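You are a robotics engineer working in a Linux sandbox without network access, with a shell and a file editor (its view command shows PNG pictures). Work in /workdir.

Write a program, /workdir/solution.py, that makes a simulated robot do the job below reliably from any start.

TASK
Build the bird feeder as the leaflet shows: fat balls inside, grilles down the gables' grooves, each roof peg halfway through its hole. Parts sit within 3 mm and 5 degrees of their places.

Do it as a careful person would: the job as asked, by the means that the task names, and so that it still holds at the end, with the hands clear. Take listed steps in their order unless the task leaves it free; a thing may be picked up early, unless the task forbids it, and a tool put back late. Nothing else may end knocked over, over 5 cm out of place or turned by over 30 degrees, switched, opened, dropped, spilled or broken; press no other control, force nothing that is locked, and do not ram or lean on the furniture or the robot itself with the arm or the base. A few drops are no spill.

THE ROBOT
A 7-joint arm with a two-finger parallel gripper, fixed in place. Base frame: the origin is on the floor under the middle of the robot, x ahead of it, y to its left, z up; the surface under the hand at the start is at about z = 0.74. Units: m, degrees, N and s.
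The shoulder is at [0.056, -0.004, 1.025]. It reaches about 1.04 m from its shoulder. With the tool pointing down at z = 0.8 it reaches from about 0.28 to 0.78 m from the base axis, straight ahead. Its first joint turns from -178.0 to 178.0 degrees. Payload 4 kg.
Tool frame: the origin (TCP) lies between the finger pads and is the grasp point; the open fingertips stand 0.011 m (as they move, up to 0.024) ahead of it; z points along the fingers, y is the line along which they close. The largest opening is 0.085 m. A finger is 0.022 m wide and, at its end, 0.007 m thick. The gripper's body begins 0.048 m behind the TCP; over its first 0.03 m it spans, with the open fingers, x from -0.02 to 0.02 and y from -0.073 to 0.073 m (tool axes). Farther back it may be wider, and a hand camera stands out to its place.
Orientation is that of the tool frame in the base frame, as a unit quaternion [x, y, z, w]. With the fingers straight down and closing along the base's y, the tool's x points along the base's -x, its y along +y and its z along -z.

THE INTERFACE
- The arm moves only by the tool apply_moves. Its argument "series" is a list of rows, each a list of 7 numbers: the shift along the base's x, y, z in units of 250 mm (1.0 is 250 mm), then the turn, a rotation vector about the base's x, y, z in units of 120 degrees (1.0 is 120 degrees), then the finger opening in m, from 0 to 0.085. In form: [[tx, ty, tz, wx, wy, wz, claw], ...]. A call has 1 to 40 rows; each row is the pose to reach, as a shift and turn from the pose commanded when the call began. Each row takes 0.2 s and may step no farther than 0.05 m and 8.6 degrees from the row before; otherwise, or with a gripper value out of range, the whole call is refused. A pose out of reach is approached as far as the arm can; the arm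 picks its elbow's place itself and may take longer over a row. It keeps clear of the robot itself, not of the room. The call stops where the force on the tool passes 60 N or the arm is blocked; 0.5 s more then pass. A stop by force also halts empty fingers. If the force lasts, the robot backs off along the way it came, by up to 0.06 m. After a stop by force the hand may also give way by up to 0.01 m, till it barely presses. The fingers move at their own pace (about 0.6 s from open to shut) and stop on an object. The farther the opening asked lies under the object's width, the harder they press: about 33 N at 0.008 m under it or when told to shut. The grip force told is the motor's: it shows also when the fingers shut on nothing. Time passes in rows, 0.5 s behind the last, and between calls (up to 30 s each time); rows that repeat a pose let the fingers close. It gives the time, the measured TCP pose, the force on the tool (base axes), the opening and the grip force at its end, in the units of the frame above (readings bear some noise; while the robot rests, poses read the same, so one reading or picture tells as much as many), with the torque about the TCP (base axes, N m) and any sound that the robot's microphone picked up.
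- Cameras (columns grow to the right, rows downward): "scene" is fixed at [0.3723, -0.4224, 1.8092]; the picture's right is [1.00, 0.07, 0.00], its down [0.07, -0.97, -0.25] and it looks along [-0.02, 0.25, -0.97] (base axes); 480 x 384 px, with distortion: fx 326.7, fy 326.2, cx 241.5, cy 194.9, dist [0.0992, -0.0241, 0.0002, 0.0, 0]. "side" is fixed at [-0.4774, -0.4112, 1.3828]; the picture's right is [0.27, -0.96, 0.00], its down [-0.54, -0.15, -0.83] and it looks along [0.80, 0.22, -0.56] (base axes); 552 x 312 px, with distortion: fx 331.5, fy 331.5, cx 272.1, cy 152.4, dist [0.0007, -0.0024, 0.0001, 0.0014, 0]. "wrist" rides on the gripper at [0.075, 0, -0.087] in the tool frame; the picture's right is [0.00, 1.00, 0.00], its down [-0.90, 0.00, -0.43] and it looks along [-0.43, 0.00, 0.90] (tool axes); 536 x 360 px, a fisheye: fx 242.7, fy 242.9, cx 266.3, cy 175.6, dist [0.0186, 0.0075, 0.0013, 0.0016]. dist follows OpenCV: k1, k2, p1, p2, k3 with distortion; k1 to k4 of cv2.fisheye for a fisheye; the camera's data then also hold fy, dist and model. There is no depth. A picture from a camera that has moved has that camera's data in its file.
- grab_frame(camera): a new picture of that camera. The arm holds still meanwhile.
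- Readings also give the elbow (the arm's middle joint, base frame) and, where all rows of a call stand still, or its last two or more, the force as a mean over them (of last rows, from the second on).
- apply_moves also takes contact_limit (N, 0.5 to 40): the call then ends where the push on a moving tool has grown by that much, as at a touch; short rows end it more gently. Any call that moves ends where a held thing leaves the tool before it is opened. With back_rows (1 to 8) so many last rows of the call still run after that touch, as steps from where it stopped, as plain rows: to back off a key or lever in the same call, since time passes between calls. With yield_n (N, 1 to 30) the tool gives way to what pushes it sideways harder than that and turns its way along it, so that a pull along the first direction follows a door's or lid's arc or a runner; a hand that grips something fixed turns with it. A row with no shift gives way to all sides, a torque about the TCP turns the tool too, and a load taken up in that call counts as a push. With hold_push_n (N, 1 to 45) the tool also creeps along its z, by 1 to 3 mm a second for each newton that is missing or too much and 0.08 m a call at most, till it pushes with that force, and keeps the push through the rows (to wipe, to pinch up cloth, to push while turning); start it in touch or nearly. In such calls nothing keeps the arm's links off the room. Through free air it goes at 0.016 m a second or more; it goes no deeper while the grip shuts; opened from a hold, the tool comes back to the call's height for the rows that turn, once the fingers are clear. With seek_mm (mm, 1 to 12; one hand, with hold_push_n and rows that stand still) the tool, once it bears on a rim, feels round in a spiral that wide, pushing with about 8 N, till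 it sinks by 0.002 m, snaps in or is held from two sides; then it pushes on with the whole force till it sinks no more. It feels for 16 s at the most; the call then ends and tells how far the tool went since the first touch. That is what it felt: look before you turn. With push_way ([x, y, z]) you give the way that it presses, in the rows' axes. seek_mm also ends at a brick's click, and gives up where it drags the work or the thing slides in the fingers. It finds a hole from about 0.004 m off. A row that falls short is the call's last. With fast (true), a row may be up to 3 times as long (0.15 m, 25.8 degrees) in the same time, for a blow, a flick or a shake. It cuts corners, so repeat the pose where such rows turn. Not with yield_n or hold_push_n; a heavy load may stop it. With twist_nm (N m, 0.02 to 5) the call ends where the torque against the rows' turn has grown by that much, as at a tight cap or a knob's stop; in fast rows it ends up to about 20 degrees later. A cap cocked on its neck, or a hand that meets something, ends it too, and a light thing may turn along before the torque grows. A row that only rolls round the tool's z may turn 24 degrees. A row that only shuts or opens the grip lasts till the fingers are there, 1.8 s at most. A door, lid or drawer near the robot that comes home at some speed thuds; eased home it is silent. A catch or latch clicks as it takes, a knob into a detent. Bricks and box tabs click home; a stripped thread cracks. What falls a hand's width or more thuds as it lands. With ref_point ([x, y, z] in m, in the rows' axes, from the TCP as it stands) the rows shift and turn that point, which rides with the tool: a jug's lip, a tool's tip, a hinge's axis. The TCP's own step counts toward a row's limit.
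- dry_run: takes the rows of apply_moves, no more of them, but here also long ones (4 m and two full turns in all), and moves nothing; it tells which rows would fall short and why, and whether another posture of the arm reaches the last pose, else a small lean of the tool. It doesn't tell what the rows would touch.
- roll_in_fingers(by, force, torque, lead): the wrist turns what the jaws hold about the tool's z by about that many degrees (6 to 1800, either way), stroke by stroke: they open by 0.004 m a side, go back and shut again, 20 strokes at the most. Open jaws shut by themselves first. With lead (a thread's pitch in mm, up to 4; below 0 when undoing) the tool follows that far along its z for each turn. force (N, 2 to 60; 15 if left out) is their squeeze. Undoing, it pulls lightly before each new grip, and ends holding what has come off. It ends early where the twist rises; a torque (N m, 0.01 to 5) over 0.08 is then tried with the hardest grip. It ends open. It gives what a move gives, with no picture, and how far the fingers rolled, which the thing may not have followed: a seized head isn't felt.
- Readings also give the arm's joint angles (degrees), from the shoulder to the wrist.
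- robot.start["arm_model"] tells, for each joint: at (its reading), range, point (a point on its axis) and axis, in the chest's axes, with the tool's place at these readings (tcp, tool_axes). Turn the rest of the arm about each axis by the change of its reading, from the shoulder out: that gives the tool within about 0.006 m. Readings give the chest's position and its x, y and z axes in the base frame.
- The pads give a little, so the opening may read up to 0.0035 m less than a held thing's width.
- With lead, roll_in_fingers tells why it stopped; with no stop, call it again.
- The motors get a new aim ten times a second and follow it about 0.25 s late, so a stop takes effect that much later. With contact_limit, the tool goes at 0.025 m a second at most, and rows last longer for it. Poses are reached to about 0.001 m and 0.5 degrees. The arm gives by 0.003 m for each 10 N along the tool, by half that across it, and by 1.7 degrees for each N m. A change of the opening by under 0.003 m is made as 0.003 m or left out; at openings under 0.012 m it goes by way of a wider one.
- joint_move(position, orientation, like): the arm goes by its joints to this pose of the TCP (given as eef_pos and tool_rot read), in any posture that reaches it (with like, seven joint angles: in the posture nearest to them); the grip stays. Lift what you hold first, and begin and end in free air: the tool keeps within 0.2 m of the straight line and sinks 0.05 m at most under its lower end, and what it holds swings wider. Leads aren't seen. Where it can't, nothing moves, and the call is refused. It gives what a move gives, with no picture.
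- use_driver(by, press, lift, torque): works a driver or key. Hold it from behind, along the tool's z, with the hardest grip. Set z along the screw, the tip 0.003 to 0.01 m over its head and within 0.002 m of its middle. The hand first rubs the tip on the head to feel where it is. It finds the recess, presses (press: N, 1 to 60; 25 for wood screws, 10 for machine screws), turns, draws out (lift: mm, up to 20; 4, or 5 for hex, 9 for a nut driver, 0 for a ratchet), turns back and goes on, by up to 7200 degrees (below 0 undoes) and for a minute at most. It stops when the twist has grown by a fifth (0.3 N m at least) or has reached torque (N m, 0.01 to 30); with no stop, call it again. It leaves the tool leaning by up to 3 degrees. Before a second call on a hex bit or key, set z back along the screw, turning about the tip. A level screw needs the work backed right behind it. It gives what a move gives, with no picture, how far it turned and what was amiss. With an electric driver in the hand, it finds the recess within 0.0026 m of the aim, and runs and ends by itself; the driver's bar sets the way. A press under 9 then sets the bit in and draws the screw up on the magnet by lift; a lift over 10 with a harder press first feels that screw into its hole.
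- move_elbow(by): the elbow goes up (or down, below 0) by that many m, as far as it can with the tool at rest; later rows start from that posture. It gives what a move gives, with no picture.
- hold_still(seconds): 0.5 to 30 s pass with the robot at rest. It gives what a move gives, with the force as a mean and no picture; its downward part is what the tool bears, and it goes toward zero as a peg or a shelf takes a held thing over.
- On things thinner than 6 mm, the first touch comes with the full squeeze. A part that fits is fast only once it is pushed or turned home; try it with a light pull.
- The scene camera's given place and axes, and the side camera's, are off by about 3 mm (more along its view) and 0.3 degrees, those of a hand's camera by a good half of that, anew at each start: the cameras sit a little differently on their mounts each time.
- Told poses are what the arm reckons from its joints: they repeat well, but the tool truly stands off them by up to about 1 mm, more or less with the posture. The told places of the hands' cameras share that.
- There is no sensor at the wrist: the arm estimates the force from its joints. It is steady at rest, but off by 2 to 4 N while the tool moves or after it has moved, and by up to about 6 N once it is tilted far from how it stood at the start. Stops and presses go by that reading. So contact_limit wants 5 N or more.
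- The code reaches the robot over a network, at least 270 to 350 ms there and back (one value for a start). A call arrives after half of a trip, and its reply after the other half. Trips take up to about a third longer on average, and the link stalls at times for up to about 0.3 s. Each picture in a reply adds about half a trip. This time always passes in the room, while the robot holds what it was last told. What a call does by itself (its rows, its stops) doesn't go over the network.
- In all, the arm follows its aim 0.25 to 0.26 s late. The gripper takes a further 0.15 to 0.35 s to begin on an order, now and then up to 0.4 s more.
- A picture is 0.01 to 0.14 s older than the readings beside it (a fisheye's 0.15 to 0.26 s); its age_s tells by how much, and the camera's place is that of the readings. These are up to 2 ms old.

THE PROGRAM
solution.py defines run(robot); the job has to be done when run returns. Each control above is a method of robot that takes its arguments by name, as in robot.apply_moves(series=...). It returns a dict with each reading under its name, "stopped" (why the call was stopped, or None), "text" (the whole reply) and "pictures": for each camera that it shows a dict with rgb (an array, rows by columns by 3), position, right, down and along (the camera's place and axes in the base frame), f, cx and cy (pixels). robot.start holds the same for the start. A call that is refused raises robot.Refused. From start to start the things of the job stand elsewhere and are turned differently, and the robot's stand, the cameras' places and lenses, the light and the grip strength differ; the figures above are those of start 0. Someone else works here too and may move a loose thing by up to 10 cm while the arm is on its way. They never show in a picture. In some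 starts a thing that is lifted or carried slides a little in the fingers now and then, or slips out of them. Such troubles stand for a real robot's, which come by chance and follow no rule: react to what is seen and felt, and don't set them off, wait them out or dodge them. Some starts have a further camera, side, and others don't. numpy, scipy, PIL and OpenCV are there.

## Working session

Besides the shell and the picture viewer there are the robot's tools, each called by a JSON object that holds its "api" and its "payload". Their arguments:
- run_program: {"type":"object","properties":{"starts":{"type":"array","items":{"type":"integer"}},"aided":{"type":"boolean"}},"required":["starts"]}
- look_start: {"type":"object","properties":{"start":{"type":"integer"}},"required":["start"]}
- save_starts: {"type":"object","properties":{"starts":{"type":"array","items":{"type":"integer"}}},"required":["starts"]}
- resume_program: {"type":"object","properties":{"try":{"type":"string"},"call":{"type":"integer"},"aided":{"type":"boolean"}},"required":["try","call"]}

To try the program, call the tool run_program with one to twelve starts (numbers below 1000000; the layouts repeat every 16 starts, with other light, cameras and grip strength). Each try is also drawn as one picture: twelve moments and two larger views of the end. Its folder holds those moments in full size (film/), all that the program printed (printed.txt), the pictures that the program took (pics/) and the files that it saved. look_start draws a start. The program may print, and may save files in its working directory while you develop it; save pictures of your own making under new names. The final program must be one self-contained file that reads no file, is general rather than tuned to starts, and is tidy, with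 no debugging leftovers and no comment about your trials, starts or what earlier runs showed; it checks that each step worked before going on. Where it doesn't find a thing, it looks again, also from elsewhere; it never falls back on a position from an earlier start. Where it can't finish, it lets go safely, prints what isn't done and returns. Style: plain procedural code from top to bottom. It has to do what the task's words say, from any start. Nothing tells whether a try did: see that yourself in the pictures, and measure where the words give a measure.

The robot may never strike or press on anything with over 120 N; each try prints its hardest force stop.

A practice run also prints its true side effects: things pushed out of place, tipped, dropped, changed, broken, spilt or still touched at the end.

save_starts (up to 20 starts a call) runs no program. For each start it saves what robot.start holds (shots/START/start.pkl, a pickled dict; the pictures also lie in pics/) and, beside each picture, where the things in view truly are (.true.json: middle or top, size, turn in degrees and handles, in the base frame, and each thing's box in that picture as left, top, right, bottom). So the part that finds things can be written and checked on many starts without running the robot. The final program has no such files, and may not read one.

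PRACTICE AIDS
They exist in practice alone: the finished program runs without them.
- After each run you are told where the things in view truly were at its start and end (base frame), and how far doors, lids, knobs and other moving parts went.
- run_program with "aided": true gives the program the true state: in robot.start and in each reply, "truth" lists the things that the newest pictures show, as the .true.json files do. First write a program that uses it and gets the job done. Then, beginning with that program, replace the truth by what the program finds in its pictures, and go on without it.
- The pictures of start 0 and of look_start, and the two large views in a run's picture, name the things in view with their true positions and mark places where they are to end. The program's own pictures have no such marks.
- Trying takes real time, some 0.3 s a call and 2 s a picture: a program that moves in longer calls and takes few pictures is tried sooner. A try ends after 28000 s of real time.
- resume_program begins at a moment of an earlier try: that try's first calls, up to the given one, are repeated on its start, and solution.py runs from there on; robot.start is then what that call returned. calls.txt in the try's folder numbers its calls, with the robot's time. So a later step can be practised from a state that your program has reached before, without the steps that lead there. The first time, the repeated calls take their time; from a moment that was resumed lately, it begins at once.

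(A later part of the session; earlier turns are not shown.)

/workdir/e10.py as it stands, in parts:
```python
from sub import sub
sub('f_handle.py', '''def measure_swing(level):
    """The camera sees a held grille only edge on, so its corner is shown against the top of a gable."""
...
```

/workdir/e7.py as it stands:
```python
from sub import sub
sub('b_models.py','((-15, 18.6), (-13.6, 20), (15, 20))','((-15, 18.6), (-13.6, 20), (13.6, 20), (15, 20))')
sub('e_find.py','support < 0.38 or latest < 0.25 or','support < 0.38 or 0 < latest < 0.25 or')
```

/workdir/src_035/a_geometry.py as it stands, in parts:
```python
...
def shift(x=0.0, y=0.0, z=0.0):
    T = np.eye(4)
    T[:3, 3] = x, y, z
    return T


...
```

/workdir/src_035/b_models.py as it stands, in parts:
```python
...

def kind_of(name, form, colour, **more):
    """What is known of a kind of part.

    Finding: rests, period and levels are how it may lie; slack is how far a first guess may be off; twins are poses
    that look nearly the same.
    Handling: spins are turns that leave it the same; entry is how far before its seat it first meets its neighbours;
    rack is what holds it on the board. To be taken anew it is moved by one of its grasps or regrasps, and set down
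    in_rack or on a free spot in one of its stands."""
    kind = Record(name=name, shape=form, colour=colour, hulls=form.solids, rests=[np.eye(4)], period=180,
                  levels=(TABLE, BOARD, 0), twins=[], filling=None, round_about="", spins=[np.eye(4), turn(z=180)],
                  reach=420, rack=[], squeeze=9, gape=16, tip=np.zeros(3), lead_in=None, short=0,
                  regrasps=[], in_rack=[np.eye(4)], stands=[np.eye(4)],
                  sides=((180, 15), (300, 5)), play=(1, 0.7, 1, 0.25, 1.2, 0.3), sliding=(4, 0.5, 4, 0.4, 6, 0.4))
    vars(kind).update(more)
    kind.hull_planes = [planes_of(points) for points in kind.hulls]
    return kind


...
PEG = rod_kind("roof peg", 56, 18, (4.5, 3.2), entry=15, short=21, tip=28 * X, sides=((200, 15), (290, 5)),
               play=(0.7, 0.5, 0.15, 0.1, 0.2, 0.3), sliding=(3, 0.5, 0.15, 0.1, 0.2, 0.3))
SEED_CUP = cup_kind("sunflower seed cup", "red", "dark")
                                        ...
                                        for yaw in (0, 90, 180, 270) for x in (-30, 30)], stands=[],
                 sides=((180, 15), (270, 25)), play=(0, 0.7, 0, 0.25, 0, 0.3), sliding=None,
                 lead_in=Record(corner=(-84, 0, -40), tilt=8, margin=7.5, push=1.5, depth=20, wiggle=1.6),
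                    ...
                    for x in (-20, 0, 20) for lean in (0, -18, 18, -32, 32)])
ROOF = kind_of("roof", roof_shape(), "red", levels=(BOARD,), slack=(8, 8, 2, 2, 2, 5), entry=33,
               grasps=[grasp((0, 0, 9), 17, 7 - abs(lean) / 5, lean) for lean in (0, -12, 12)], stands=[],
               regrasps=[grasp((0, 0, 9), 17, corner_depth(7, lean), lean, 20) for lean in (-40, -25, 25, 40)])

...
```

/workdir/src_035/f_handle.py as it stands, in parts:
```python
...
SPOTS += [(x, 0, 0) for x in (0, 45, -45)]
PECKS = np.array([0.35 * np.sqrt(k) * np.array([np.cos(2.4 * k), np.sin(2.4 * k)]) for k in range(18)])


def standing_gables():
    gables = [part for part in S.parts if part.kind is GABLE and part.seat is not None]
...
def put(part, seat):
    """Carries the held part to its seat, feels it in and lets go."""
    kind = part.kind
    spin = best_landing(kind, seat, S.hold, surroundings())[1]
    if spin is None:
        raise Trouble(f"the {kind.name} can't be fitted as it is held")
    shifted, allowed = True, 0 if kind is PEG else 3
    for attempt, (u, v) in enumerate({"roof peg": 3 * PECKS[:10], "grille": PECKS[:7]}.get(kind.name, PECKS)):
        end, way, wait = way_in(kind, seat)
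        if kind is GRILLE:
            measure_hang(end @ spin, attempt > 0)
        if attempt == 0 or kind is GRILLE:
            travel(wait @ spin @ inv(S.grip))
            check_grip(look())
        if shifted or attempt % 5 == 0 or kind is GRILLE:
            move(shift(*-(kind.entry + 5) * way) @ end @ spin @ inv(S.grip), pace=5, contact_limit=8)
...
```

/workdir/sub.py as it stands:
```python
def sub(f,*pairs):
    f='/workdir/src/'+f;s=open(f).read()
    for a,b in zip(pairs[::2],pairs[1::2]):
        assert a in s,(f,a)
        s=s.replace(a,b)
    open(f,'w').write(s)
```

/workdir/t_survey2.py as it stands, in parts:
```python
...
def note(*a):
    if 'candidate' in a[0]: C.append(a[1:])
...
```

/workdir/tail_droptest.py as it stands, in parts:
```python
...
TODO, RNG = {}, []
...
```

```bash
cd /workdir && cat > e12.py <<'E'
from sub import sub
sub('f_handle.py','''PECKS = np.array([0.35 * np.sqrt(k) * np.array([np.cos(2.4 * k), np.sin(2.4 * k)]) for k in range(18)])
''','',
'''enumerate({"roof peg": 3 * PECKS[:10], "grille": PECKS[:7]}.get(kind.name, PECKS))''','enumerate(kind.pecks)')
sub('b_models.py','''def kind_of(name''','''PECKS = np.array([0.35 * np.sqrt(k) * np.array([np.cos(2.4 * k), np.sin(2.4 * k)]) for k in range(18)])


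def kind_of(name''',
'''    rack is what holds it on the board. To be taken anew it is moved by one of its grasps or regrasps, and set down
    in_rack or on a free spot in one of its stands."""''',
'''    pecks are the offsets at which it is tried there; rack is what holds it on the board. To be taken anew it is
    moved by one of its grasps or regrasps, and set down in_rack or on a free spot in one of its stands."""''',
'lead_in=None, short=0,','lead_in=None, short=0, pecks=PECKS,',
'sliding=(3, 0.5, 0.15, 0.1, 0.2, 0.3))','sliding=(3, 0.5, 0.15, 0.1, 0.2, 0.3), pecks=3 * PECKS[:10])',
'play=(0, 0.7, 0, 0.25, 0, 0.3), sliding=None,','play=(0, 0.7, 0, 0.25, 0, 0.3), sliding=None, pecks=PECKS[:7],',
'''slack=(8, 8, 2, 2, 2, 5), entry=33,
''','''slack=(8, 8, 2, 2, 2, 5), entry=33,
               pecks=[(0.35 * k, 0) for k in (0, 2, -2, 4, -4, 1, -1, 3, -3)],
''')
E
PYTHONPATH=. python e12.py && cat tail_droptest.py > tail_drop2.py && cat >> tail_drop2.py <<'E'
PLANS = [((0, 1, 9, 10, 11), (9, 10))]
real_way_in = way_in
ERR = []
def way_in(kind, seat):
    end, way, wait = real_way_in(kind, seat)
    if kind is not ROOF: return end, way, wait
    if not ERR:
        ERR.append(RNG[0].choice([-1.8, -1.3, 1.3, 1.8, 5.0])); note('FAKE roof', ERR[0])
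    return end @ shift(ERR[0]), way, wait @ shift(ERR[0])
real_put_back = put_back
def put_back(part):
    if part.kind is ROOF: ERR[:] = [0.0]
    real_put_back(part)
E
python build.py log drop2
```

```text
1897 lines
```

{"api": "run_program", "payload": {"starts": [2200,2201,2202,2203,2204,2205,2206,2209,2210,2211], "aided": true}}

```text
start 2200: the program ran to its end; ended at 578 s after 247 calls; force stops 0; side effects: none; picture: runs/038_start2200/film.png
truly, at the start (base frame, m): green gable middle [0.827, -0.085, 0.832], turned -135.0 degrees; wire grille middle [0.742, -0.036, 0.792], turned -135.0 degrees; short roof peg middle [0.419, -0.211, 0.767], turned -135.0 degrees; long perch middle [0.534, -0.096, 0.767], turned -135.0 degrees; sunflower seed cup middle [0.865, -0.01, 0.763], turned 136.0 degrees; green gable middle [0.778, -0.135, 0.832], turned 45.0 degrees; wire grille middle [0.703, 0.003, 0.792], turned -135.0 degrees; short roof peg middle [0.387, -0.179, 0.767], turned -135.0 degrees; long perch middle [0.502, -0.064, 0.767], turned -135.0 degrees; peanut cup middle [0.512, 0.024, 0.761], turned 27.0 degrees; fat ball middle [0.329, -0.244, 0.781], turned -135.0 degrees; fat ball middle [0.272, -0.301, 0.781], turned -135.0 degrees; fat ball middle [0.199, -0.397, 0.776], turned 41.0 degrees; red feeder roof middle [0.371, -0.442, 0.78], turned -45.0 degrees; boiled egg middle [0.198, -0.523, 0.772], turned -135.0 degrees; pepper shaker middle [0.134, -0.46, 0.769], turned -135.0 degrees
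truly, at the end (base frame, m): green gable middle [0.51, -0.317, 0.838], turned -135.0 degrees; wire grille middle [0.594, -0.276, 0.816], turned 45.0 degrees; short roof peg middle [0.419, -0.211, 0.767], turned -135.0 degrees; long perch middle [0.534, -0.096, 0.767], turned -135.0 degrees; sunflower seed cup middle [0.866, -0.009, 0.763], turned 136.0 degrees; green gable middle [0.635, -0.192, 0.838], turned 45.0 degrees; wire grille middle [0.551, -0.233, 0.816], turned -135.0 degrees; short roof peg middle [0.387, -0.179, 0.767], turned -135.0 degrees; long perch middle [0.502, -0.064, 0.767], turned -135.0 degrees; peanut cup middle [0.512, 0.025, 0.761], turned 27.0 degrees; fat ball middle [0.329, -0.244, 0.781], turned -135.0 degrees; fat ball middle [0.272, -0.301, 0.781], turned -135.0 degrees; fat ball middle [0.199, -0.397, 0.776], turned 41.0 degrees; red feeder roof middle [0.574, -0.254, 0.884], turned 45.0 degrees; joinery board middle [0.534, -0.216, 0.759], turned -135.0 degrees; feeder floor middle [0.573, -0.255, 0.776], turned -135.0 degrees

start 2201: the program ran to its end; ended at 639 s after 317 calls; force stops 0; side effects: none; picture: runs/038_start2201/film.png
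truly, at the start (base frame, m): green gable middle [0.595, 0.375, 0.832], turned -90.0 degrees; wire grille middle [0.5, 0.349, 0.792], turned -90.0 degrees; short roof peg middle [0.395, -0.003, 0.767], turned -90.0 degrees; long perch middle [0.395, 0.16, 0.767], turned -90.0 degrees; sunflower seed cup middle [0.3, 0.441, 0.763], turned -91.0 degrees; green gable middle [0.595, 0.305, 0.832], turned 90.0 degrees; wire grille middle [0.445, 0.349, 0.792], turned -90.0 degrees; short roof peg middle [0.35, -0.003, 0.767], turned -90.0 degrees; long perch middle [0.35, 0.16, 0.767], turned -90.0 degrees; peanut cup middle [0.296, 0.124, 0.761], turned 171.0 degrees; fat ball middle [0.355, -0.09, 0.781], turned -90.0 degrees; fat ball middle [0.31, -0.159, 0.776], turned 101.0 degrees; fat ball middle [0.302, -0.333, 0.764], turned 123.0 degrees; red feeder roof middle [0.482, -0.237, 0.78], turned -5.0 degrees; boiled egg middle [0.46, -0.38, 0.772], turned -90.0 degrees; pepper shaker middle [0.37, -0.38, 0.769], turned -90.0 degrees
truly, at the end (base frame, m): green gable middle [0.535, -0.013, 0.838], turned -90.0 degrees; wire grille middle [0.567, 0.076, 0.816], turned -90.0 degrees; short roof peg middle [0.395, -0.003, 0.767], turned -90.0 degrees; long perch middle [0.395, 0.16, 0.767], turned -90.0 degrees; sunflower seed cup middle [0.3, 0.443, 0.762], turned -91.0 degrees; green gable middle [0.535, 0.163, 0.838], turned 90.0 degrees; wire grille middle [0.505, 0.076, 0.816], turned -90.0 degrees; short roof peg middle [0.35, -0.003, 0.767], turned -90.0 degrees; long perch middle [0.35, 0.16, 0.767], turned -90.0 degrees; peanut cup middle [0.295, 0.124, 0.761], turned 170.0 degrees; fat ball middle [0.355, -0.09, 0.781], turned -90.0 degrees; fat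 ball middle [0.31, -0.159, 0.776], turned 101.0 degrees; fat ball middle [0.302, -0.333, 0.764], turned 123.0 degrees; red feeder roof middle [0.535, 0.074, 0.884], turned -90.0 degrees; joinery board middle [0.48, 0.075, 0.759], turned -90.0 degrees; feeder floor middle [0.535, 0.075, 0.776], turned -90.0 degrees

start 2202: the program ran to its end; ended at 896 s after 375 calls; force stops 0; side effects: none; picture: runs/038_start2202/film.png
truly, at the start (base frame, m): green gable middle [0.545, 0.375, 0.832], turned -90.0 degrees; wire grille middle [0.45, 0.349, 0.792], turned -90.0 degrees; short roof peg middle [0.345, -0.003, 0.767], turned -90.0 degrees; long perch middle [0.345, 0.16, 0.767], turned -90.0 degrees; sunflower seed cup middle [0.297, 0.429, 0.767], turned 94.0 degrees; green gable middle [0.545, 0.305, 0.832], turned 90.0 degrees; wire grille middle [0.395, 0.349, 0.792], turned -90.0 degrees; short roof peg middle [0.3, -0.003, 0.767], turned -90.0 degrees; long perch middle [0.3, 0.16, 0.767], turned -90.0 degrees; peanut cup middle [0.235, 0.155, 0.755], turned 166.0 degrees; fat ball middle [0.305, -0.09, 0.781], turned -90.0 degrees; fat ball middle [0.305, -0.17, 0.781], turned -90.0 degrees; fat ball middle [0.242, -0.375, 0.764], turned -104.0 degrees; red feeder roof middle [0.475, -0.2, 0.78], turned 0.0 degrees
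truly, at the end (base frame, m): green gable middle [0.485, -0.013, 0.838], turned -90.0 degrees; wire grille middle [0.516, 0.076, 0.816], turned -90.0 degrees; short roof peg middle [0.345, -0.003, 0.767], turned -90.0 degrees; long perch middle [0.345, 0.16, 0.767], turned -90.0 degrees; sunflower seed cup middle [0.297, 0.429, 0.767], turned 94.0 degrees; green gable middle [0.486, 0.163, 0.838], turned 90.0 degrees; wire grille middle [0.455, 0.076, 0.816], turned 90.0 degrees; short roof peg middle [0.3, -0.003, 0.767], turned -90.0 degrees; long perch middle [0.3, 0.16, 0.767], turned -90.0 degrees; peanut cup middle [0.235, 0.155, 0.755], turned 166.0 degrees; fat ball middle [0.305, -0.09, 0.781], turned -90.0 degrees; fat ball middle [0.305, -0.17, 0.781], turned -90.0 degrees; fat ball middle [0.242, -0.375, 0.764], turned -104.0 degrees; red feeder roof middle [0.486, 0.075, 0.884], turned 90.0 degrees; joinery board middle [0.43, 0.075, 0.759], turned -90.0 degrees; feeder floor middle [0.485, 0.075, 0.776], turned -90.0 degrees

start 2203: the program ran to its end; ended at 1893 s after 848 calls; force stops 0; side effects: none; picture: runs/038_start2203/film.png
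truly, at the start (base frame, m): green gable middle [0.495, 0.425, 0.832], turned -90.0 degrees; wire grille middle [0.4, 0.399, 0.792], turned -90.0 degrees; short roof peg middle [0.295, 0.047, 0.767], turned -90.0 degrees; long perch middle [0.295, 0.21, 0.767], turned -90.0 degrees; sunflower seed cup middle [0.199, 0.437, 0.762], turned -119.0 degrees; green gable middle [0.495, 0.355, 0.832], turned 90.0 degrees; wire grille middle [0.345, 0.399, 0.792], turned -90.0 degrees; short roof peg middle [0.25, 0.047, 0.767], turned -90.0 degrees; long perch middle [0.25, 0.21, 0.767], turned -90.0 degrees; peanut cup middle [0.453, 0.475, 0.767], turned -21.0 degrees; fat ball middle [0.255, -0.04, 0.781], turned -90.0 degrees; fat ball middle [0.255, -0.12, 0.781], turned -90.0 degrees; fat ball middle [0.193, -0.251, 0.764], turned -35.0 degrees; red feeder roof middle [0.425, -0.15, 0.78], turned 0.0 degrees; feeder floor middle [0.435, 0.125, 0.776], turned -90.0 degrees; joinery board middle [0.38, 0.125, 0.759], turned -90.0 degrees
truly, at the end (base frame, m): green gable middle [0.434, 0.037, 0.838], turned -90.0 degrees; wire grille middle [0.466, 0.125, 0.816], turned -90.0 degrees; short roof peg middle [0.295, 0.047, 0.767], turned -90.0 degrees; long perch middle [0.295, 0.21, 0.767], turned -90.0 degrees; sunflower seed cup middle [0.199, 0.437, 0.762], turned -119.0 degrees; green gable middle [0.435, 0.213, 0.838], turned 90.0 degrees; wire grille middle [0.345, 0.4, 0.792], turned 90.0 degrees; short roof peg middle [0.25, 0.047, 0.767], turned -90.0 degrees; long perch middle [0.25, 0.21, 0.767], turned -90.0 degrees; peanut cup middle [0.453, 0.475, 0.767], turned -21.0 degrees; fat ball middle [0.255, -0.04, 0.781], turned -90.0 degrees; fat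 ball middle [0.255, -0.12, 0.781], turned -90.0 degrees; fat ball middle [0.193, -0.251, 0.764], turned -35.0 degrees; red feeder roof middle [0.425, -0.15, 0.78], turned 0.0 degrees; boiled egg middle [0.36, -0.33, 0.772], turned -90.0 degrees; small honey pot middle [0.455, -0.33, 0.766], turned -90.0 degrees

start 2204: the program ran to its end; ended at 664 s after 325 calls; force stops 0; side effects: none; picture: runs/038_start2204/film.png
truly, at the start (base frame, m): green gable middle [0.686, -0.156, 0.832], turned -135.0 degrees; wire grille middle [0.6, -0.107, 0.792], turned -135.0 degrees; short roof peg middle [0.277, -0.281, 0.767], turned -135.0 degrees; long perch middle [0.392, -0.166, 0.767], turned -135.0 degrees; sunflower seed cup middle [0.574, 0.018, 0.767], turned -155.0 degrees; green gable middle [0.636, -0.205, 0.832], turned 45.0 degrees; wire grille middle [0.561, -0.068, 0.792], turned -135.0 degrees; short roof peg middle [0.245, -0.25, 0.767], turned -135.0 degrees; long perch middle [0.361, -0.134, 0.767], turned -135.0 degrees; peanut cup middle [0.483, 0.058, 0.763], turned 38.0 degrees; fat ball middle [0.187, -0.315, 0.781], turned -135.0 degrees; fat ball middle [0.131, -0.371, 0.781], turned -135.0 degrees; fat ball middle [0.074, -0.428, 0.781], turned -135.0 degrees; red feeder roof middle [0.23, -0.513, 0.78], turned -45.0 degrees; joinery board middle [0.393, -0.287, 0.759], turned -135.0 degrees; feeder floor middle [0.431, -0.326, 0.776], turned -135.0 degrees
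truly, at the end (base frame, m): green gable middle [0.37, -0.388, 0.838], turned -135.0 degrees; wire grille middle [0.453, -0.347, 0.816], turned 45.0 degrees; short roof peg middle [0.277, -0.282, 0.767], turned -135.0 degrees; long perch middle [0.392, -0.166, 0.767], turned -135.0 degrees; sunflower seed cup middle [0.574, 0.018, 0.767], turned -155.0 degrees; green gable middle [0.494, -0.263, 0.838], turned 45.0 degrees; wire grille middle [0.41, -0.304, 0.816], turned 45.0 degrees; short roof peg middle [0.245, -0.25, 0.767], turned -135.0 degrees; long perch middle [0.361, -0.134, 0.767], turned -135.0 degrees; peanut cup middle [0.483, 0.059, 0.763], turned 37.0 degrees; fat ball middle [0.187, -0.315, 0.781], turned -135.0 degrees; fat ball middle [0.131, -0.371, 0.781], turned -135.0 degrees; fat ball middle [0.074, -0.428, 0.781], turned -135.0 degrees; red feeder roof middle [0.431, -0.325, 0.884], turned 45.0 degrees; joinery board middle [0.393, -0.287, 0.759], turned -135.0 degrees; feeder floor middle [0.431, -0.326, 0.776], turned -135.0 degrees

start 2205: the program ran to its end; ended at 575 s after 254 calls; force stops 0; side effects: none; picture: runs/038_start2205/film.png
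truly, at the start (base frame, m): green gable middle [0.721, -0.12, 0.832], turned -135.0 degrees; wire grille middle [0.636, -0.072, 0.792], turned -135.0 degrees; short roof peg middle [0.312, -0.246, 0.767], turned -135.0 degrees; long perch middle [0.428, -0.131, 0.767], turned -135.0 degrees; sunflower seed cup middle [0.563, 0.105, 0.767], turned 131.0 degrees; green gable middle [0.672, -0.17, 0.832], turned 45.0 degrees; wire grille middle [0.597, -0.033, 0.792], turned -135.0 degrees; short roof peg middle [0.281, -0.214, 0.767], turned -135.0 degrees; long perch middle [0.396, -0.099, 0.767], turned -135.0 degrees; peanut cup middle [0.735, -0.049, 0.767], turned 14.0 degrees; fat ball middle [0.275, -0.328, 0.776], turned -145.0 degrees; fat ball middle [0.166, -0.336, 0.781], turned -135.0 degrees; fat ball middle [0.053, -0.392, 0.776], turned 104.0 degrees; red feeder roof middle [0.265, -0.477, 0.78], turned -45.0 degrees
truly, at the end (base frame, m): green gable middle [0.404, -0.352, 0.838], turned -135.0 degrees; wire grille middle [0.488, -0.313, 0.816], turned -135.0 degrees; short roof peg middle [0.312, -0.246, 0.767], turned -135.0 degrees; long perch middle [0.428, -0.131, 0.767], turned -135.0 degrees; sunflower seed cup middle [0.563, 0.105, 0.767], turned 131.0 degrees; green gable middle [0.529, -0.228, 0.839], turned 44.0 degrees; wire grille middle [0.444, -0.268, 0.816], turned -135.0 degrees; short roof peg middle [0.281, -0.214, 0.767], turned -135.0 degrees; long perch middle [0.396, -0.099, 0.767], turned -135.0 degrees; peanut cup middle [0.735, -0.049, 0.767], turned 14.0 degrees; fat ball middle [0.275, -0.328, 0.776], turned -145.0 degrees; fat ball middle [0.166, -0.336, 0.781], turned -135.0 degrees; fat ball middle [0.053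, -0.392, 0.776], turned 104.0 degrees; red feeder roof middle [0.467, -0.291, 0.884], turned -135.0 degrees; joinery board middle [0.428, -0.251, 0.759], turned -135.0 degrees; feeder floor middle [0.467, -0.29, 0.776], turned -135.0 degrees

start 2206: the program ran to its end; ended at 532 s after 236 calls; force stops 0; side effects: none; picture: runs/038_start2206/film.png
truly, at the start (base frame, m): green gable middle [0.757, -0.085, 0.832], turned -135.0 degrees; wire grille middle [0.671, -0.036, 0.792], turned -135.0 degrees; short roof peg middle [0.348, -0.211, 0.767], turned -135.0 degrees; long perch middle [0.463, -0.096, 0.767], turned -135.0 degrees; sunflower seed cup middle [0.56, 0.075, 0.767], turned 52.0 degrees; green gable middle [0.707, -0.134, 0.832], turned 45.0 degrees; wire grille middle [0.632, 0.003, 0.792], turned -135.0 degrees; short roof peg middle [0.316, -0.179, 0.767], turned -135.0 degrees; long perch middle [0.431, -0.064, 0.767], turned -135.0 degrees; peanut cup middle [0.428, 0.007, 0.762], turned -160.0 degrees; fat ball middle [0.258, -0.244, 0.781], turned -135.0 degrees; fat ball middle [0.201, -0.301, 0.781], turned -135.0 degrees; fat ball middle [0.145, -0.357, 0.781], turned -135.0 degrees; red feeder roof middle [0.3, -0.442, 0.78], turned -45.0 degrees; joinery board middle [0.463, -0.216, 0.759], turned -135.0 degrees; feeder floor middle [0.502, -0.255, 0.776], turned -135.0 degrees
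truly, at the end (base frame, m): green gable middle [0.44, -0.317, 0.838], turned -135.0 degrees; wire grille middle [0.525, -0.277, 0.816], turned -135.0 degrees; short roof peg middle [0.348, -0.211, 0.767], turned -135.0 degrees; long perch middle [0.463, -0.096, 0.767], turned -135.0 degrees; sunflower seed cup middle [0.56, 0.075, 0.767], turned 52.0 degrees; green gable middle [0.564, -0.193, 0.838], turned 45.0 degrees; wire grille middle [0.48, -0.232, 0.816], turned -135.0 degrees; short roof peg middle [0.316, -0.179, 0.767], turned -135.0 degrees; long perch middle [0.431, -0.064, 0.767], turned -135.0 degrees; peanut cup middle [0.428, 0.007, 0.762], turned -161.0 degrees; fat ball middle [0.258, -0.244, 0.781], turned -135.0 degrees; fat ball middle [0.201, -0.301, 0.781], turned -135.0 degrees; fat ball middle [0.145, -0.357, 0.781], turned -135.0 degrees; red feeder roof middle [0.503, -0.255, 0.884], turned -135.0 degrees; joinery board middle [0.463, -0.216, 0.759], turned -135.0 degrees; feeder floor middle [0.502, -0.255, 0.776], turned -135.0 degrees

start 2209: the program ran to its end; ended at 651 s after 312 calls; force stops 0; side effects: none; picture: runs/038_start2209/film.png
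truly, at the start (base frame, m): green gable middle [0.651, -0.12, 0.832], turned -135.0 degrees; wire grille middle [0.565, -0.071, 0.792], turned -135.0 degrees; short roof peg middle [0.242, -0.246, 0.767], turned -135.0 degrees; long perch middle [0.357, -0.131, 0.767], turned -135.0 degrees; sunflower seed cup middle [0.52, 0.087, 0.767], turned 69.0 degrees; green gable middle [0.601, -0.17, 0.832], turned 45.0 degrees; wire grille middle [0.526, -0.033, 0.792], turned -135.0 degrees; short roof peg middle [0.21, -0.214, 0.767], turned -135.0 degrees; long perch middle [0.325, -0.099, 0.767], turned -135.0 degrees; peanut cup middle [0.455, 0.049, 0.767], turned 136.0 degrees; fat ball middle [0.152, -0.279, 0.781], turned -135.0 degrees; fat ball middle [0.095, -0.336, 0.781], turned -135.0 degrees; fat ball middle [0.0, -0.41, 0.776], turned -168.0 degrees; red feeder roof middle [0.194, -0.477, 0.78], turned -45.0 degrees; feeder floor middle [0.396, -0.29, 0.776], turned -135.0 degrees; joinery board middle [0.357, -0.251, 0.759], turned -135.0 degrees
truly, at the end (base frame, m): green gable middle [0.334, -0.352, 0.838], turned -135.0 degrees; wire grille middle [0.419, -0.311, 0.816], turned 45.0 degrees; short roof peg middle [0.242, -0.246, 0.767], turned -135.0 degrees; long perch middle [0.357, -0.131, 0.767], turned -135.0 degrees; sunflower seed cup middle [0.52, 0.087, 0.767], turned 70.0 degrees; green gable middle [0.459, -0.227, 0.838], turned 45.0 degrees; wire grille middle [0.375, -0.267, 0.816], turned 45.0 degrees; short roof peg middle [0.21, -0.214, 0.767], turned -135.0 degrees; long perch middle [0.325, -0.099, 0.767], turned -135.0 degrees; peanut cup middle [0.455, 0.049, 0.767], turned 136.0 degrees; fat ball middle [0.152, -0.279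, 0.781], turned -135.0 degrees; fat ball middle [0.095, -0.336, 0.781], turned -135.0 degrees; fat ball middle [0.0, -0.41, 0.776], turned -168.0 degrees; red feeder roof middle [0.396, -0.29, 0.884], turned 45.0 degrees; joinery board middle [0.357, -0.251, 0.759], turned -135.0 degrees; feeder floor middle [0.396, -0.29, 0.776], turned -135.0 degrees

start 2210: the program ran to its end; ended at 4280 s after 1475 calls; force stops 0; side effects: none; picture: runs/038_start2210/film.png
truly, at the start (base frame, m): green gable middle [0.595, 0.425, 0.832], turned -90.0 degrees; wire grille middle [0.5, 0.399, 0.792], turned -90.0 degrees; short roof peg middle [0.395, 0.047, 0.767], turned -90.0 degrees; long perch middle [0.395, 0.21, 0.767], turned -90.0 degrees; sunflower seed cup middle [0.294, 0.234, 0.761], turned -163.0 degrees; green gable middle [0.595, 0.355, 0.832], turned 90.0 degrees; wire grille middle [0.445, 0.399, 0.792], turned -90.0 degrees; short roof peg middle [0.35, 0.047, 0.767], turned -90.0 degrees; long perch middle [0.35, 0.21, 0.767], turned -90.0 degrees; peanut cup middle [0.366, 0.408, 0.767], turned 151.0 degrees; fat ball middle [0.355, -0.04, 0.781], turned -90.0 degrees; fat ball middle [0.355, -0.12, 0.781], turned -90.0 degrees; fat ball middle [0.36, -0.295, 0.764], turned 37.0 degrees; red feeder roof middle [0.539, -0.174, 0.78], turned 167.0 degrees; joinery board middle [0.48, 0.125, 0.759], turned -90.0 degrees; feeder floor middle [0.535, 0.125, 0.776], turned -90.0 degrees
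truly, at the end (base frame, m): green gable middle [0.536, 0.037, 0.838], turned -90.0 degrees; wire grille middle [0.474, 0.402, 0.806], turned -90.0 degrees; short roof peg middle [0.395, 0.047, 0.767], turned -90.0 degrees; long perch middle [0.395, 0.21, 0.767], turned -90.0 degrees; sunflower seed cup middle [0.293, 0.234, 0.761], turned -164.0 degrees; green gable middle [0.535, 0.213, 0.838], turned 90.0 degrees; wire grille middle [0.444, 0.4, 0.792], turned -90.0 degrees; short roof peg middle [0.35, 0.047, 0.767], turned -90.0 degrees; long perch middle [0.35, 0.21, 0.767], turned -90.0 degrees; peanut cup middle [0.366, 0.408, 0.767], turned 151.0 degrees; fat ball middle [0.355, -0.04, 0.781], turned -90.0 degrees; fat ball middle [0.355, -0.12, 0.781], turned -90.0 degrees; fat ball middle [0.36, -0.295, 0.764], turned 37.0 degrees; red feeder roof middle [0.536, 0.125, 0.884], turned -90.0 degrees; joinery board middle [0.48, 0.125, 0.759], turned -90.0 degrees; feeder floor middle [0.535, 0.125, 0.776], turned -90.0 degrees

start 2211: the program ran to its end; ended at 1663 s after 643 calls; force stops 0; side effects: none; picture: runs/038_start2211/film.png
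truly, at the start (base frame, m): green gable middle [0.757, -0.014, 0.832], turned -135.0 degrees; wire grille middle [0.671, 0.035, 0.792], turned -135.0 degrees; short roof peg middle [0.348, -0.14, 0.767], turned -135.0 degrees; long perch middle [0.463, -0.025, 0.767], turned -135.0 degrees; sunflower seed cup middle [0.613, 0.118, 0.767], turned 169.0 degrees; green gable middle [0.707, -0.064, 0.832], turned 45.0 degrees; wire grille middle [0.632, 0.073, 0.792], turned -135.0 degrees; short roof peg middle [0.316, -0.108, 0.767], turned -135.0 degrees; long perch middle [0.431, 0.007, 0.767], turned -135.0 degrees; peanut cup middle [0.422, 0.072, 0.762], turned -63.0 degrees; fat ball middle [0.258, -0.173, 0.781], turned -135.0 degrees; fat ball middle [0.201, -0.23, 0.781], turned -135.0 degrees; fat ball middle [0.081, -0.355, 0.764], turned -54.0 degrees; red feeder roof middle [0.3, -0.371, 0.78], turned -45.0 degrees; bird feeder leaflet middle [0.608, -0.424, 0.873], turned -134.0 degrees; feeder floor middle [0.502, -0.184, 0.776], turned -135.0 degrees
truly, at the end (base frame, m): green gable middle [0.44, -0.246, 0.838], turned -135.0 degrees; wire grille middle [0.524, -0.206, 0.816], turned -135.0 degrees; short roof peg middle [0.348, -0.14, 0.767], turned -135.0 degrees; long perch middle [0.463, -0.025, 0.767], turned -135.0 degrees; sunflower seed cup middle [0.613, 0.118, 0.767], turned 169.0 degrees; green gable middle [0.565, -0.122, 0.838], turned 45.0 degrees; wire grille middle [0.481, -0.162, 0.816], turned -135.0 degrees; short roof peg middle [0.316, -0.108, 0.767], turned -135.0 degrees; long perch middle [0.431, 0.007, 0.767], turned -135.0 degrees; peanut cup middle [0.422, 0.073, 0.762], turned -62.0 degrees; fat ball middle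 [0.258, -0.173, 0.781], turned -135.0 degrees; fat ball middle [0.202, -0.23, 0.781], turned -135.0 degrees; fat ball middle [0.081, -0.355, 0.764], turned -54.0 degrees; red feeder roof middle [0.503, -0.184, 0.884], turned 45.0 degrees; joinery board middle [0.463, -0.145, 0.759], turned -135.0 degrees; feeder floor middle [0.502, -0.184, 0.776], turned -135.0 degrees
```

```bash
cd /workdir; ls; ls src; wc -l src/*.py solution_036.py; cat lg.sh
```

```text
build.py
cam.py
cupcases.pkl
dev.py
drops.py
dsum.py
e1.py
e10.py
e11.py
e12.py
e2.py
e3.py
e4.py
e5.py
e6.py
e7.py
e8.py
e9.py
enderr.py
endparse.md
fall_new.py
final.py
final_err.py
fitdev.py
grille_set.pkl
grille_set2.pkl
lg.sh
lint.py
m1.py
m2.py
m3.py
m4.py
m5.py
mkresume.py
moves.py
moves2.py
nogrip.py
pics
runs
shots
slides.py
solution.py
solution_029.py
solution_036.py
src
src_023
src_026
src_028
src_030
src_033
src_034
src_035
start0
sub.py
summ.py
t1.py
t10.py
t2.py
t3.py
t4.py
t5.py
t6.py
t7.py
t8.py
t9.py
t_bench.py
t_bias.py
t_chamfer.py
t_col.py
t_cups.py
t_fall.py
t_fall2.py
t_fall3.py
t_fit.py
t_fit2.py
t_g.py
t_g3.py
t_g4.py
t_g5.py
t_grille.py
t_grille2.py
t_grips.py
t_gs.py
t_gset.py
t_leaf.py
t_lean.py
t_lean2.py
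t_mesh.py
t_peg.py
t_peg2.py
t_rack.py
t_regrasp.py
t_roof.py
t_route.py
t_search.py
t_sup.py
t_survey.py
t_survey2.py
t_time.py
t_v1.py
t_v2.py
t_v3.py
t_why.py
t_why2.py
t_why3.py
t_why4.py
t_x.py
t_zoom.py
tail_data.py
tail_drop2.py
tail_dropdata.py
tail_droptest.py
tail_exp1.py
tail_exp2.py
tail_log.py
tail_over.py
tail_resume.py
tail_slide.py
thumbs.py
tr.py
v
vs.py
where.py
x1.py
x2.py
x3.py
x4.py
x5.py
xlib.py
a_geometry.py
b_models.py
c_sight.py
d_motion.py
e_find.py
f_handle.py
g_run.py
   144 src/a_geometry.py
   201 src/b_models.py
   436 src/c_sight.py
   187 src/d_motion.py
   204 src/e_find.py
   459 src/f_handle.py
   160 src/g_run.py
  1753 solution_036.py
  3544 total
#!/bin/bash
# lg.sh RUN [extra patterns to drop]
grep -v "candidate\| found\| site\|\]  gable \[\|lined\|loose\|last look\|gripped\|^eef\|^tool\|^ft_\|^wid\|\]  stop ${2:+\\|$2}" $(ls -d /workdir/runs/$1 | tail -1)/log.txt | sed 's/\] vs truth/] vt/; s/ yaw [-0-9]* tilt/ t/g' | cut -c1-150
```

```bash
cd /workdir; ./lg.sh 038_start2203 | tail -80
```

```text
[801/186]  joints [-35.8, 16.5, -14.1, 103.2, -175.5, -60.7, -175.0] [287.65 -24.51 157.4] [254.85 0.02 -0.11]
[802/186]  joints [-35.8, 16.6, -14.1, 103.2, -175.5, -60.7, -175.0] [287.65 -24.51 190.] [254.85 0.02 -0.11]
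[802/186]  short [6.93 -14.09 33.52 11.54 -10.45 54.51] [281.33 -9.82 156.38] [200. 15. 0.] [-35.8, 16.6, -14.1, 103.2, -175.5, -60.7, -175.0] [288.26
[803/186]  joints [-35.8, 16.6, -14.1, 103.2, -175.5, -60.7, -175.0] [288.26 -23.91 189.9] [254.85 0.02 -0.11]
[803/186]  short [6.93 -14.09 33.62 11.54 -10.45 54.51] [281.33 -9.82 156.38] [200. 15. 0.] [-35.8, 16.6, -14.1, 103.2, -175.5, -60.7, -175.0] [288.26
[804/186]  joints [-35.8, 16.6, -14.1, 103.2, -175.5, -60.7, -175.0] [288.26 -23.91 190.] [254.85 0.02 -0.11]
[804/186]  short [6.93 -14.09 33.62 11.54 -10.45 54.51] [281.33 -9.82 156.38] [200. 15. -0.] [-35.8, 16.6, -14.1, 103.2, -175.5, -60.7, -175.0] [288.2
[804/186] TROUBLE the arm fell short
[805/186]  joints [-35.8, 16.6, -14.1, 103.2, -175.5, -60.7, -175.0] [288.26 -23.91 190.] [254.85 0.02 -0.11]
[806/186]  joints [-29.3, 27.7, -17.0, 95.2, -166.2, -70.5, -162.9] [288.26 -23.91 190.] [254.85 0.02 -0.11]
[808/187]  joints [-25.7, 29.3, -5.6, 91.7, -175.3, -74.1, -175.4] [276.79 -11.95 156.46] [280. 13. 0.]
[808/187]  short [-17.  5.37 1.9 4.12 -7.97 95.85] [301.36 -20.47 154.2] [160. 23. -0.] [-25.7, 29.3, -5.6, 91.7, -175.3, -74.1, -175.4] [284.37 -15.1
[809/187]  joints [-25.8, 29.3, -5.6, 91.5, -175.3, -74.3, -175.5] [284.37 -15.1 156.1] [256. 15.04 0.1]
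[809/187]  short [-15.8 5.27 2.8 4.15 -7.93 95.49] [301.36 -20.47 154.2] [160. 23. -0.] [-25.8, 29.3, -5.6, 91.5, -175.3, -74.3, -175.5] [285.57 -15.2
[810/187]  joints [-32.3, 19.6, -11.3, 105.6, -175.1, -55.2, -175.3] [285.57 -15.21 157.] [255.66 15.05 0.03]
[810/187]  short [-16.  4.87 3.2 11.87 -23.03 94.28] [301.36 -20.47 154.2] [160. 23. 0.] [-32.3, 19.6, -11.3, 105.6, -175.1, -55.2, -175.3] [285.37 -1
[810/187] TROUBLE the arm fell short
[811/187]  joints [-34.3, 17.3, -13.8, 102.1, -175.1, -61.2, -175.4] [285.37 -15.61 157.4] [255.66 -0.03 0.23]
[812/187]  joints [-37.3, 21.5, -20.7, 104.9, -166.9, -59.3, -139.5] [285.37 -15.61 190.] [255.66 -0.03 0.23]
[814/188]  joints [-30.8, 24.6, -10.1, 98.9, -174.6, -65.7, -176.1] [287.63 -30.41 154.9] [300. 5. -0.]
[814/188]  short [5.33 -12.21 -0.98 4.33 -5.2 74.93] [281.62 -11.5 156.38] [180. 15. -0.] [-30.8, 24.6, -10.1, 98.9, -174.6, -65.7, -176.1] [286.96 -2
[815/188]  joints [-31.0, 24.5, -10.1, 98.7, -174.6, -65.9, -175.9] [286.96 -23.71 155.4] [255.05 8.71 -0.25]
[815/188]  short [6.43 -12.21 0.12 4.25 -5.29 74.95] [281.62 -11.5 156.38] [180. 15. -0.] [-31.0, 24.5, -10.1, 98.7, -174.6, -65.9, -175.9] [288.06 -2
[816/188]  joints [-32.9, 18.9, -10.6, 106.7, -176.0, -54.9, -174.6] [288.06 -23.71 156.5] [255.05 8.69 -0.14]
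[816/188]  short [6.83 -12.61 0.52 9.69 -12.54 74.28] [281.62 -11.5 156.38] [180. 15. -0.] [-32.9, 18.9, -10.6, 106.7, -176.0, -54.9, -174.6] [288.45 
[816/188] TROUBLE the arm fell short
[817/188]  joints [-35.0, 16.6, -13.1, 103.2, -175.9, -60.9, -174.7] [288.45 -24.11 156.9] [254.73 0.24 -0.08]
[818/188]  joints [-35.0, 16.6, -13.1, 103.2, -175.9, -60.9, -174.7] [288.45 -24.11 190.] [254.73 0.24 -0.08]
[818/188]  short [7.13 -14.49 32.82 11.34 -10.32 54.41] [281.33 -9.82 156.38] [200. 15. 0.] [-35.0, 16.6, -13.1, 103.2, -175.9, -60.9, -174.7] [288.45
[819/188]  joints [-35.0, 16.6, -13.1, 103.2, -175.9, -60.9, -174.7] [288.45 -24.31 189.2] [254.73 0.24 -0.08]
[819/188]  short [7.13 -14.49 32.92 11.34 -10.32 54.41] [281.33 -9.82 156.38] [200. 15. -0.] [-35.0, 16.6, -13.1, 103.2, -175.9, -60.9, -174.7] [288.4
[820/188]  joints [-35.2, 16.3, -13.1, 103.7, -176.1, -60.2, -174.5] [288.45 -24.31 189.3] [254.73 0.24 -0.08]
[820/188]  short [6.83 -14.79 32.62 11.82 -10.66 54.38] [281.33 -9.82 156.38] [200. 15. -0.] [-35.2, 16.3, -13.1, 103.7, -176.1, -60.2, -174.5] [288.1
[820/188] TROUBLE the arm fell short
[821/188]  joints [-35.2, 16.2, -13.1, 103.5, -176.1, -60.4, -174.4] [288.15 -24.61 189.] [254.73 -0.33 -0.16]
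[822/188]  joints [-30.3, 28.2, -18.5, 94.8, -165.7, -71.1, -163.2] [288.15 -24.61 190.] [254.73 -0.33 -0.16]
[824/189]  joints [-26.1, 29.6, -6.1, 91.2, -175.3, -74.5, -175.4] [276.79 -11.95 156.46] [280. 13. 0.]
[824/189]  short [-16.69 6.67 2.3 4.33 -7.66 95.68] [301.36 -20.47 154.2] [160. 23. 0.] [-26.1, 29.6, -6.1, 91.2, -175.3, -74.5, -175.4] [284.67 -13.8
[825/189]  joints [-26.3, 29.4, -6.1, 91.3, -175.2, -74.6, -175.2] [284.67 -13.81 156.5] [255.89 15.19 -0.22]
[825/189]  short [-15.6 5.27 3.7 4.35 -7.65 95.79] [301.36 -20.47 154.2] [160. 23. 0.] [-26.3, 29.4, -6.1, 91.3, -175.2, -74.6, -175.2] [285.77 -15.21
[826/189]  joints [-32.8, 19.8, -11.8, 105.2, -175.2, -55.7, -175.6] [285.77 -15.21 157.9] [256. 15.19 -0.23]
[826/189]  short [-15.59 5.77 3.7 11.88 -22.68 94.05] [301.36 -20.47 154.2] [160. 23. 0.] [-32.8, 19.8, -11.8, 105.2, -175.2, -55.7, -175.6] [285.77 -
[826/189] TROUBLE the arm fell short
[827/189]  joints [-32.9, 17.3, -11.8, 101.8, -176.0, -61.4, -174.8] [285.77 -14.71 157.9] [255.43 0.23 0.03]
[828/189]  joints [-38.1, 21.6, -21.4, 104.8, -167.1, -59.2, -139.1] [285.77 -14.71 190.] [255.43 0.23 0.03]
[830/190]  joints [-29.5, 24.3, -8.2, 98.9, -175.4, -65.7, -175.2] [287.63 -30.41 154.9] [300. 5. -0.]
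[830/190]  short [4.83 -12.11 -0.58 4.43 -5.28 75.04] [281.62 -11.5 156.38] [180. 15. -0.] [-29.5, 24.3, -8.2, 98.9, -175.4, -65.7, -175.2] [286.46 -2
[831/190]  joints [-29.6, 24.3, -8.2, 98.8, -175.4, -65.8, -175.0] [286.46 -23.61 155.8] [255.16 8.59 -0.28]
[831/190]  short [5.93 -11.91 0.62 4.45 -5.27 75.15] [281.62 -11.5 156.38] [180. 15. -0.] [-29.6, 24.3, -8.2, 98.8, -175.4, -65.8, -175.0] [287.56 -23
[832/190]  joints [-33.6, 18.9, -11.6, 106.8, -175.7, -54.9, -174.7] [287.56 -23.41 157.] [255.27 8.59 -0.28]
[832/190]  short [5.33 -12.71 0.82 9.9 -12.53 74.5] [281.62 -11.5 156.38] [180. 15. 0.] [-33.6, 18.9, -11.6, 106.8, -175.7, -54.9, -174.7] [286.95 -24
[832/190] TROUBLE the arm fell short
[833/190]  joints [-35.7, 16.6, -14.0, 103.2, -175.6, -60.9, -174.8] [286.95 -24.21 157.2] [254.98 0.14 -0.21]
[834/190]  joints [-35.7, 16.7, -14.0, 103.2, -175.7, -60.9, -174.8] [286.95 -24.21 190.] [254.98 0.14 -0.21]
[834/190]  short [6.33 -14.19 33.32 11.53 -10.27 54.63] [281.33 -9.82 156.38] [200. 15. 0.] [-35.7, 16.7, -14.0, 103.2, -175.7, -60.9, -174.8] [287.65
[835/190]  joints [-35.7, 16.6, -14.0, 103.2, -175.7, -60.9, -174.8] [287.65 -24.01 189.7] [254.98 0.14 -0.21]
[835/190]  short [6.33 -14.19 33.42 11.53 -10.27 54.63] [281.33 -9.82 156.38] [200. 15. -0.] [-35.7, 16.6, -14.0, 103.2, -175.7, -60.9, -174.8] [287.6
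[836/190]  joints [-35.3, 16.5, -13.9, 103.3, -175.1, -60.7, -175.4] [287.65 -24.01 189.8] [254.98 0.14 -0.21]
[836/190]  short [6.23 -14.19 33.42 11.29 -10.83 54.69] [281.33 -9.82 156.38] [200. 15. -0.] [-35.3, 16.5, -13.9, 103.3, -175.1, -60.7, -175.4] [287.5
[836/190] TROUBLE the arm fell short
[837/190]  joints [-35.3, 16.5, -13.9, 103.3, -175.1, -60.7, -175.4] [287.55 -24.01 189.8] [254.98 -0.04 0.34]
[838/190]  joints [-29.4, 27.9, -16.9, 95.0, -166.5, -70.8, -162.6] [287.55 -24.01 190.] [254.98 -0.04 0.34]
[840/191]  joints [-25.9, 29.3, -6.2, 91.9, -175.4, -73.8, -175.3] [276.79 -11.95 156.46] [280. 13. 0.]
[840/191]  short [-19.39 6.47 1.5 4.65 -7.94 96.12] [301.36 -20.47 154.2] [160. 23. -0.] [-25.9, 29.3, -6.2, 91.9, -175.4, -73.8, -175.3] [281.97 -14.
[841/191]  joints [-26.1, 29.2, -6.1, 91.7, -175.5, -74.2, -175.3] [281.97 -14. 155.7] [256.36 14.85 -0.32]
[841/191]  short [-17.99 6.17 3.3 4.65 -8.07 95.76] [301.36 -20.47 154.2] [160. 23. 0.] [-26.1, 29.2, -6.1, 91.7, -175.5, -74.2, -175.3] [283.37 -14.3
[842/191]  joints [-32.0, 19.9, -11.1, 105.3, -175.6, -55.7, -174.8] [283.37 -14.3 157.5] [256. 14.74 -0.29]
[842/191]  short [-17.99 5.97 2.7 12.12 -22.58 94.6] [301.36 -20.47 154.2] [160. 23. -0.] [-32.0, 19.9, -11.1, 105.3, -175.6, -55.7, -174.8] [283.37 -
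[842/191] TROUBLE the arm fell short
[842/191] FAILED roof Trouble(Trouble('the arm fell short'))
[843/191]  joints [-34.0, 17.5, -13.5, 101.8, -175.5, -61.6, -174.9] [283.37 -14.5 156.9] [256.01 0.24 -0.09]
[844/191]  joints [-34.0, 17.6, -13.4, 101.7, -175.6, -61.6, -174.9] [283.37 -14.5 190.] [256.01 0.24 -0.09]
[845/191]  joints [-33.7, 16.4, -13.7, 102.8, -175.8, -61.7, -174.7] [283.37 -14.5 190.] [256.01 0.24 -0.09]
[845/191]  short [276.56 149.61 -76.8 -0.23 0.12 -13.3] [0. -170. 270.] [270. -0. 0.] [-33.7, 16.4, -13.7, 102.8, -175.8, -61.7, -174.7] [276.56 -20.3
[846/191]  joints [-35.7, 14.5, -17.1, 103.2, -175.3, -63.3, -175.3] [276.56 -20.39 193.2] [256.7 0.24 -0.09]
[846/191]  short [266.05 142.62 -65. -0.34 0.12 -12.38] [0. -170. 270.] [270. -0. 0.] [-35.7, 14.5, -17.1, 103.2, -175.3, -63.3, -175.3] [266.05 -27.3
[847/191]  joints [-35.5, 13.2, -17.4, 104.4, -175.8, -62.8, -175.1] [266.05 -27.38 205.] [257.62 0.35 -0.08]
[847/191]  short [259.34 138.44 -63.1 0.23 0.23 -11.91] [0. -170. 270.] [270. 0. 0.] [-35.5, 13.2, -17.4, 104.4, -175.8, -62.8, -175.1] [259.34 -31.56
[848/191]  joints [-41.6, 9.7, -24.1, 93.6, -176.1, -77.3, -174.3] [259.34 -31.56 206.9] [258.09 -0.2 -0.25]
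[848/191] END real 1836 cpu 433 clock 1892.5
```

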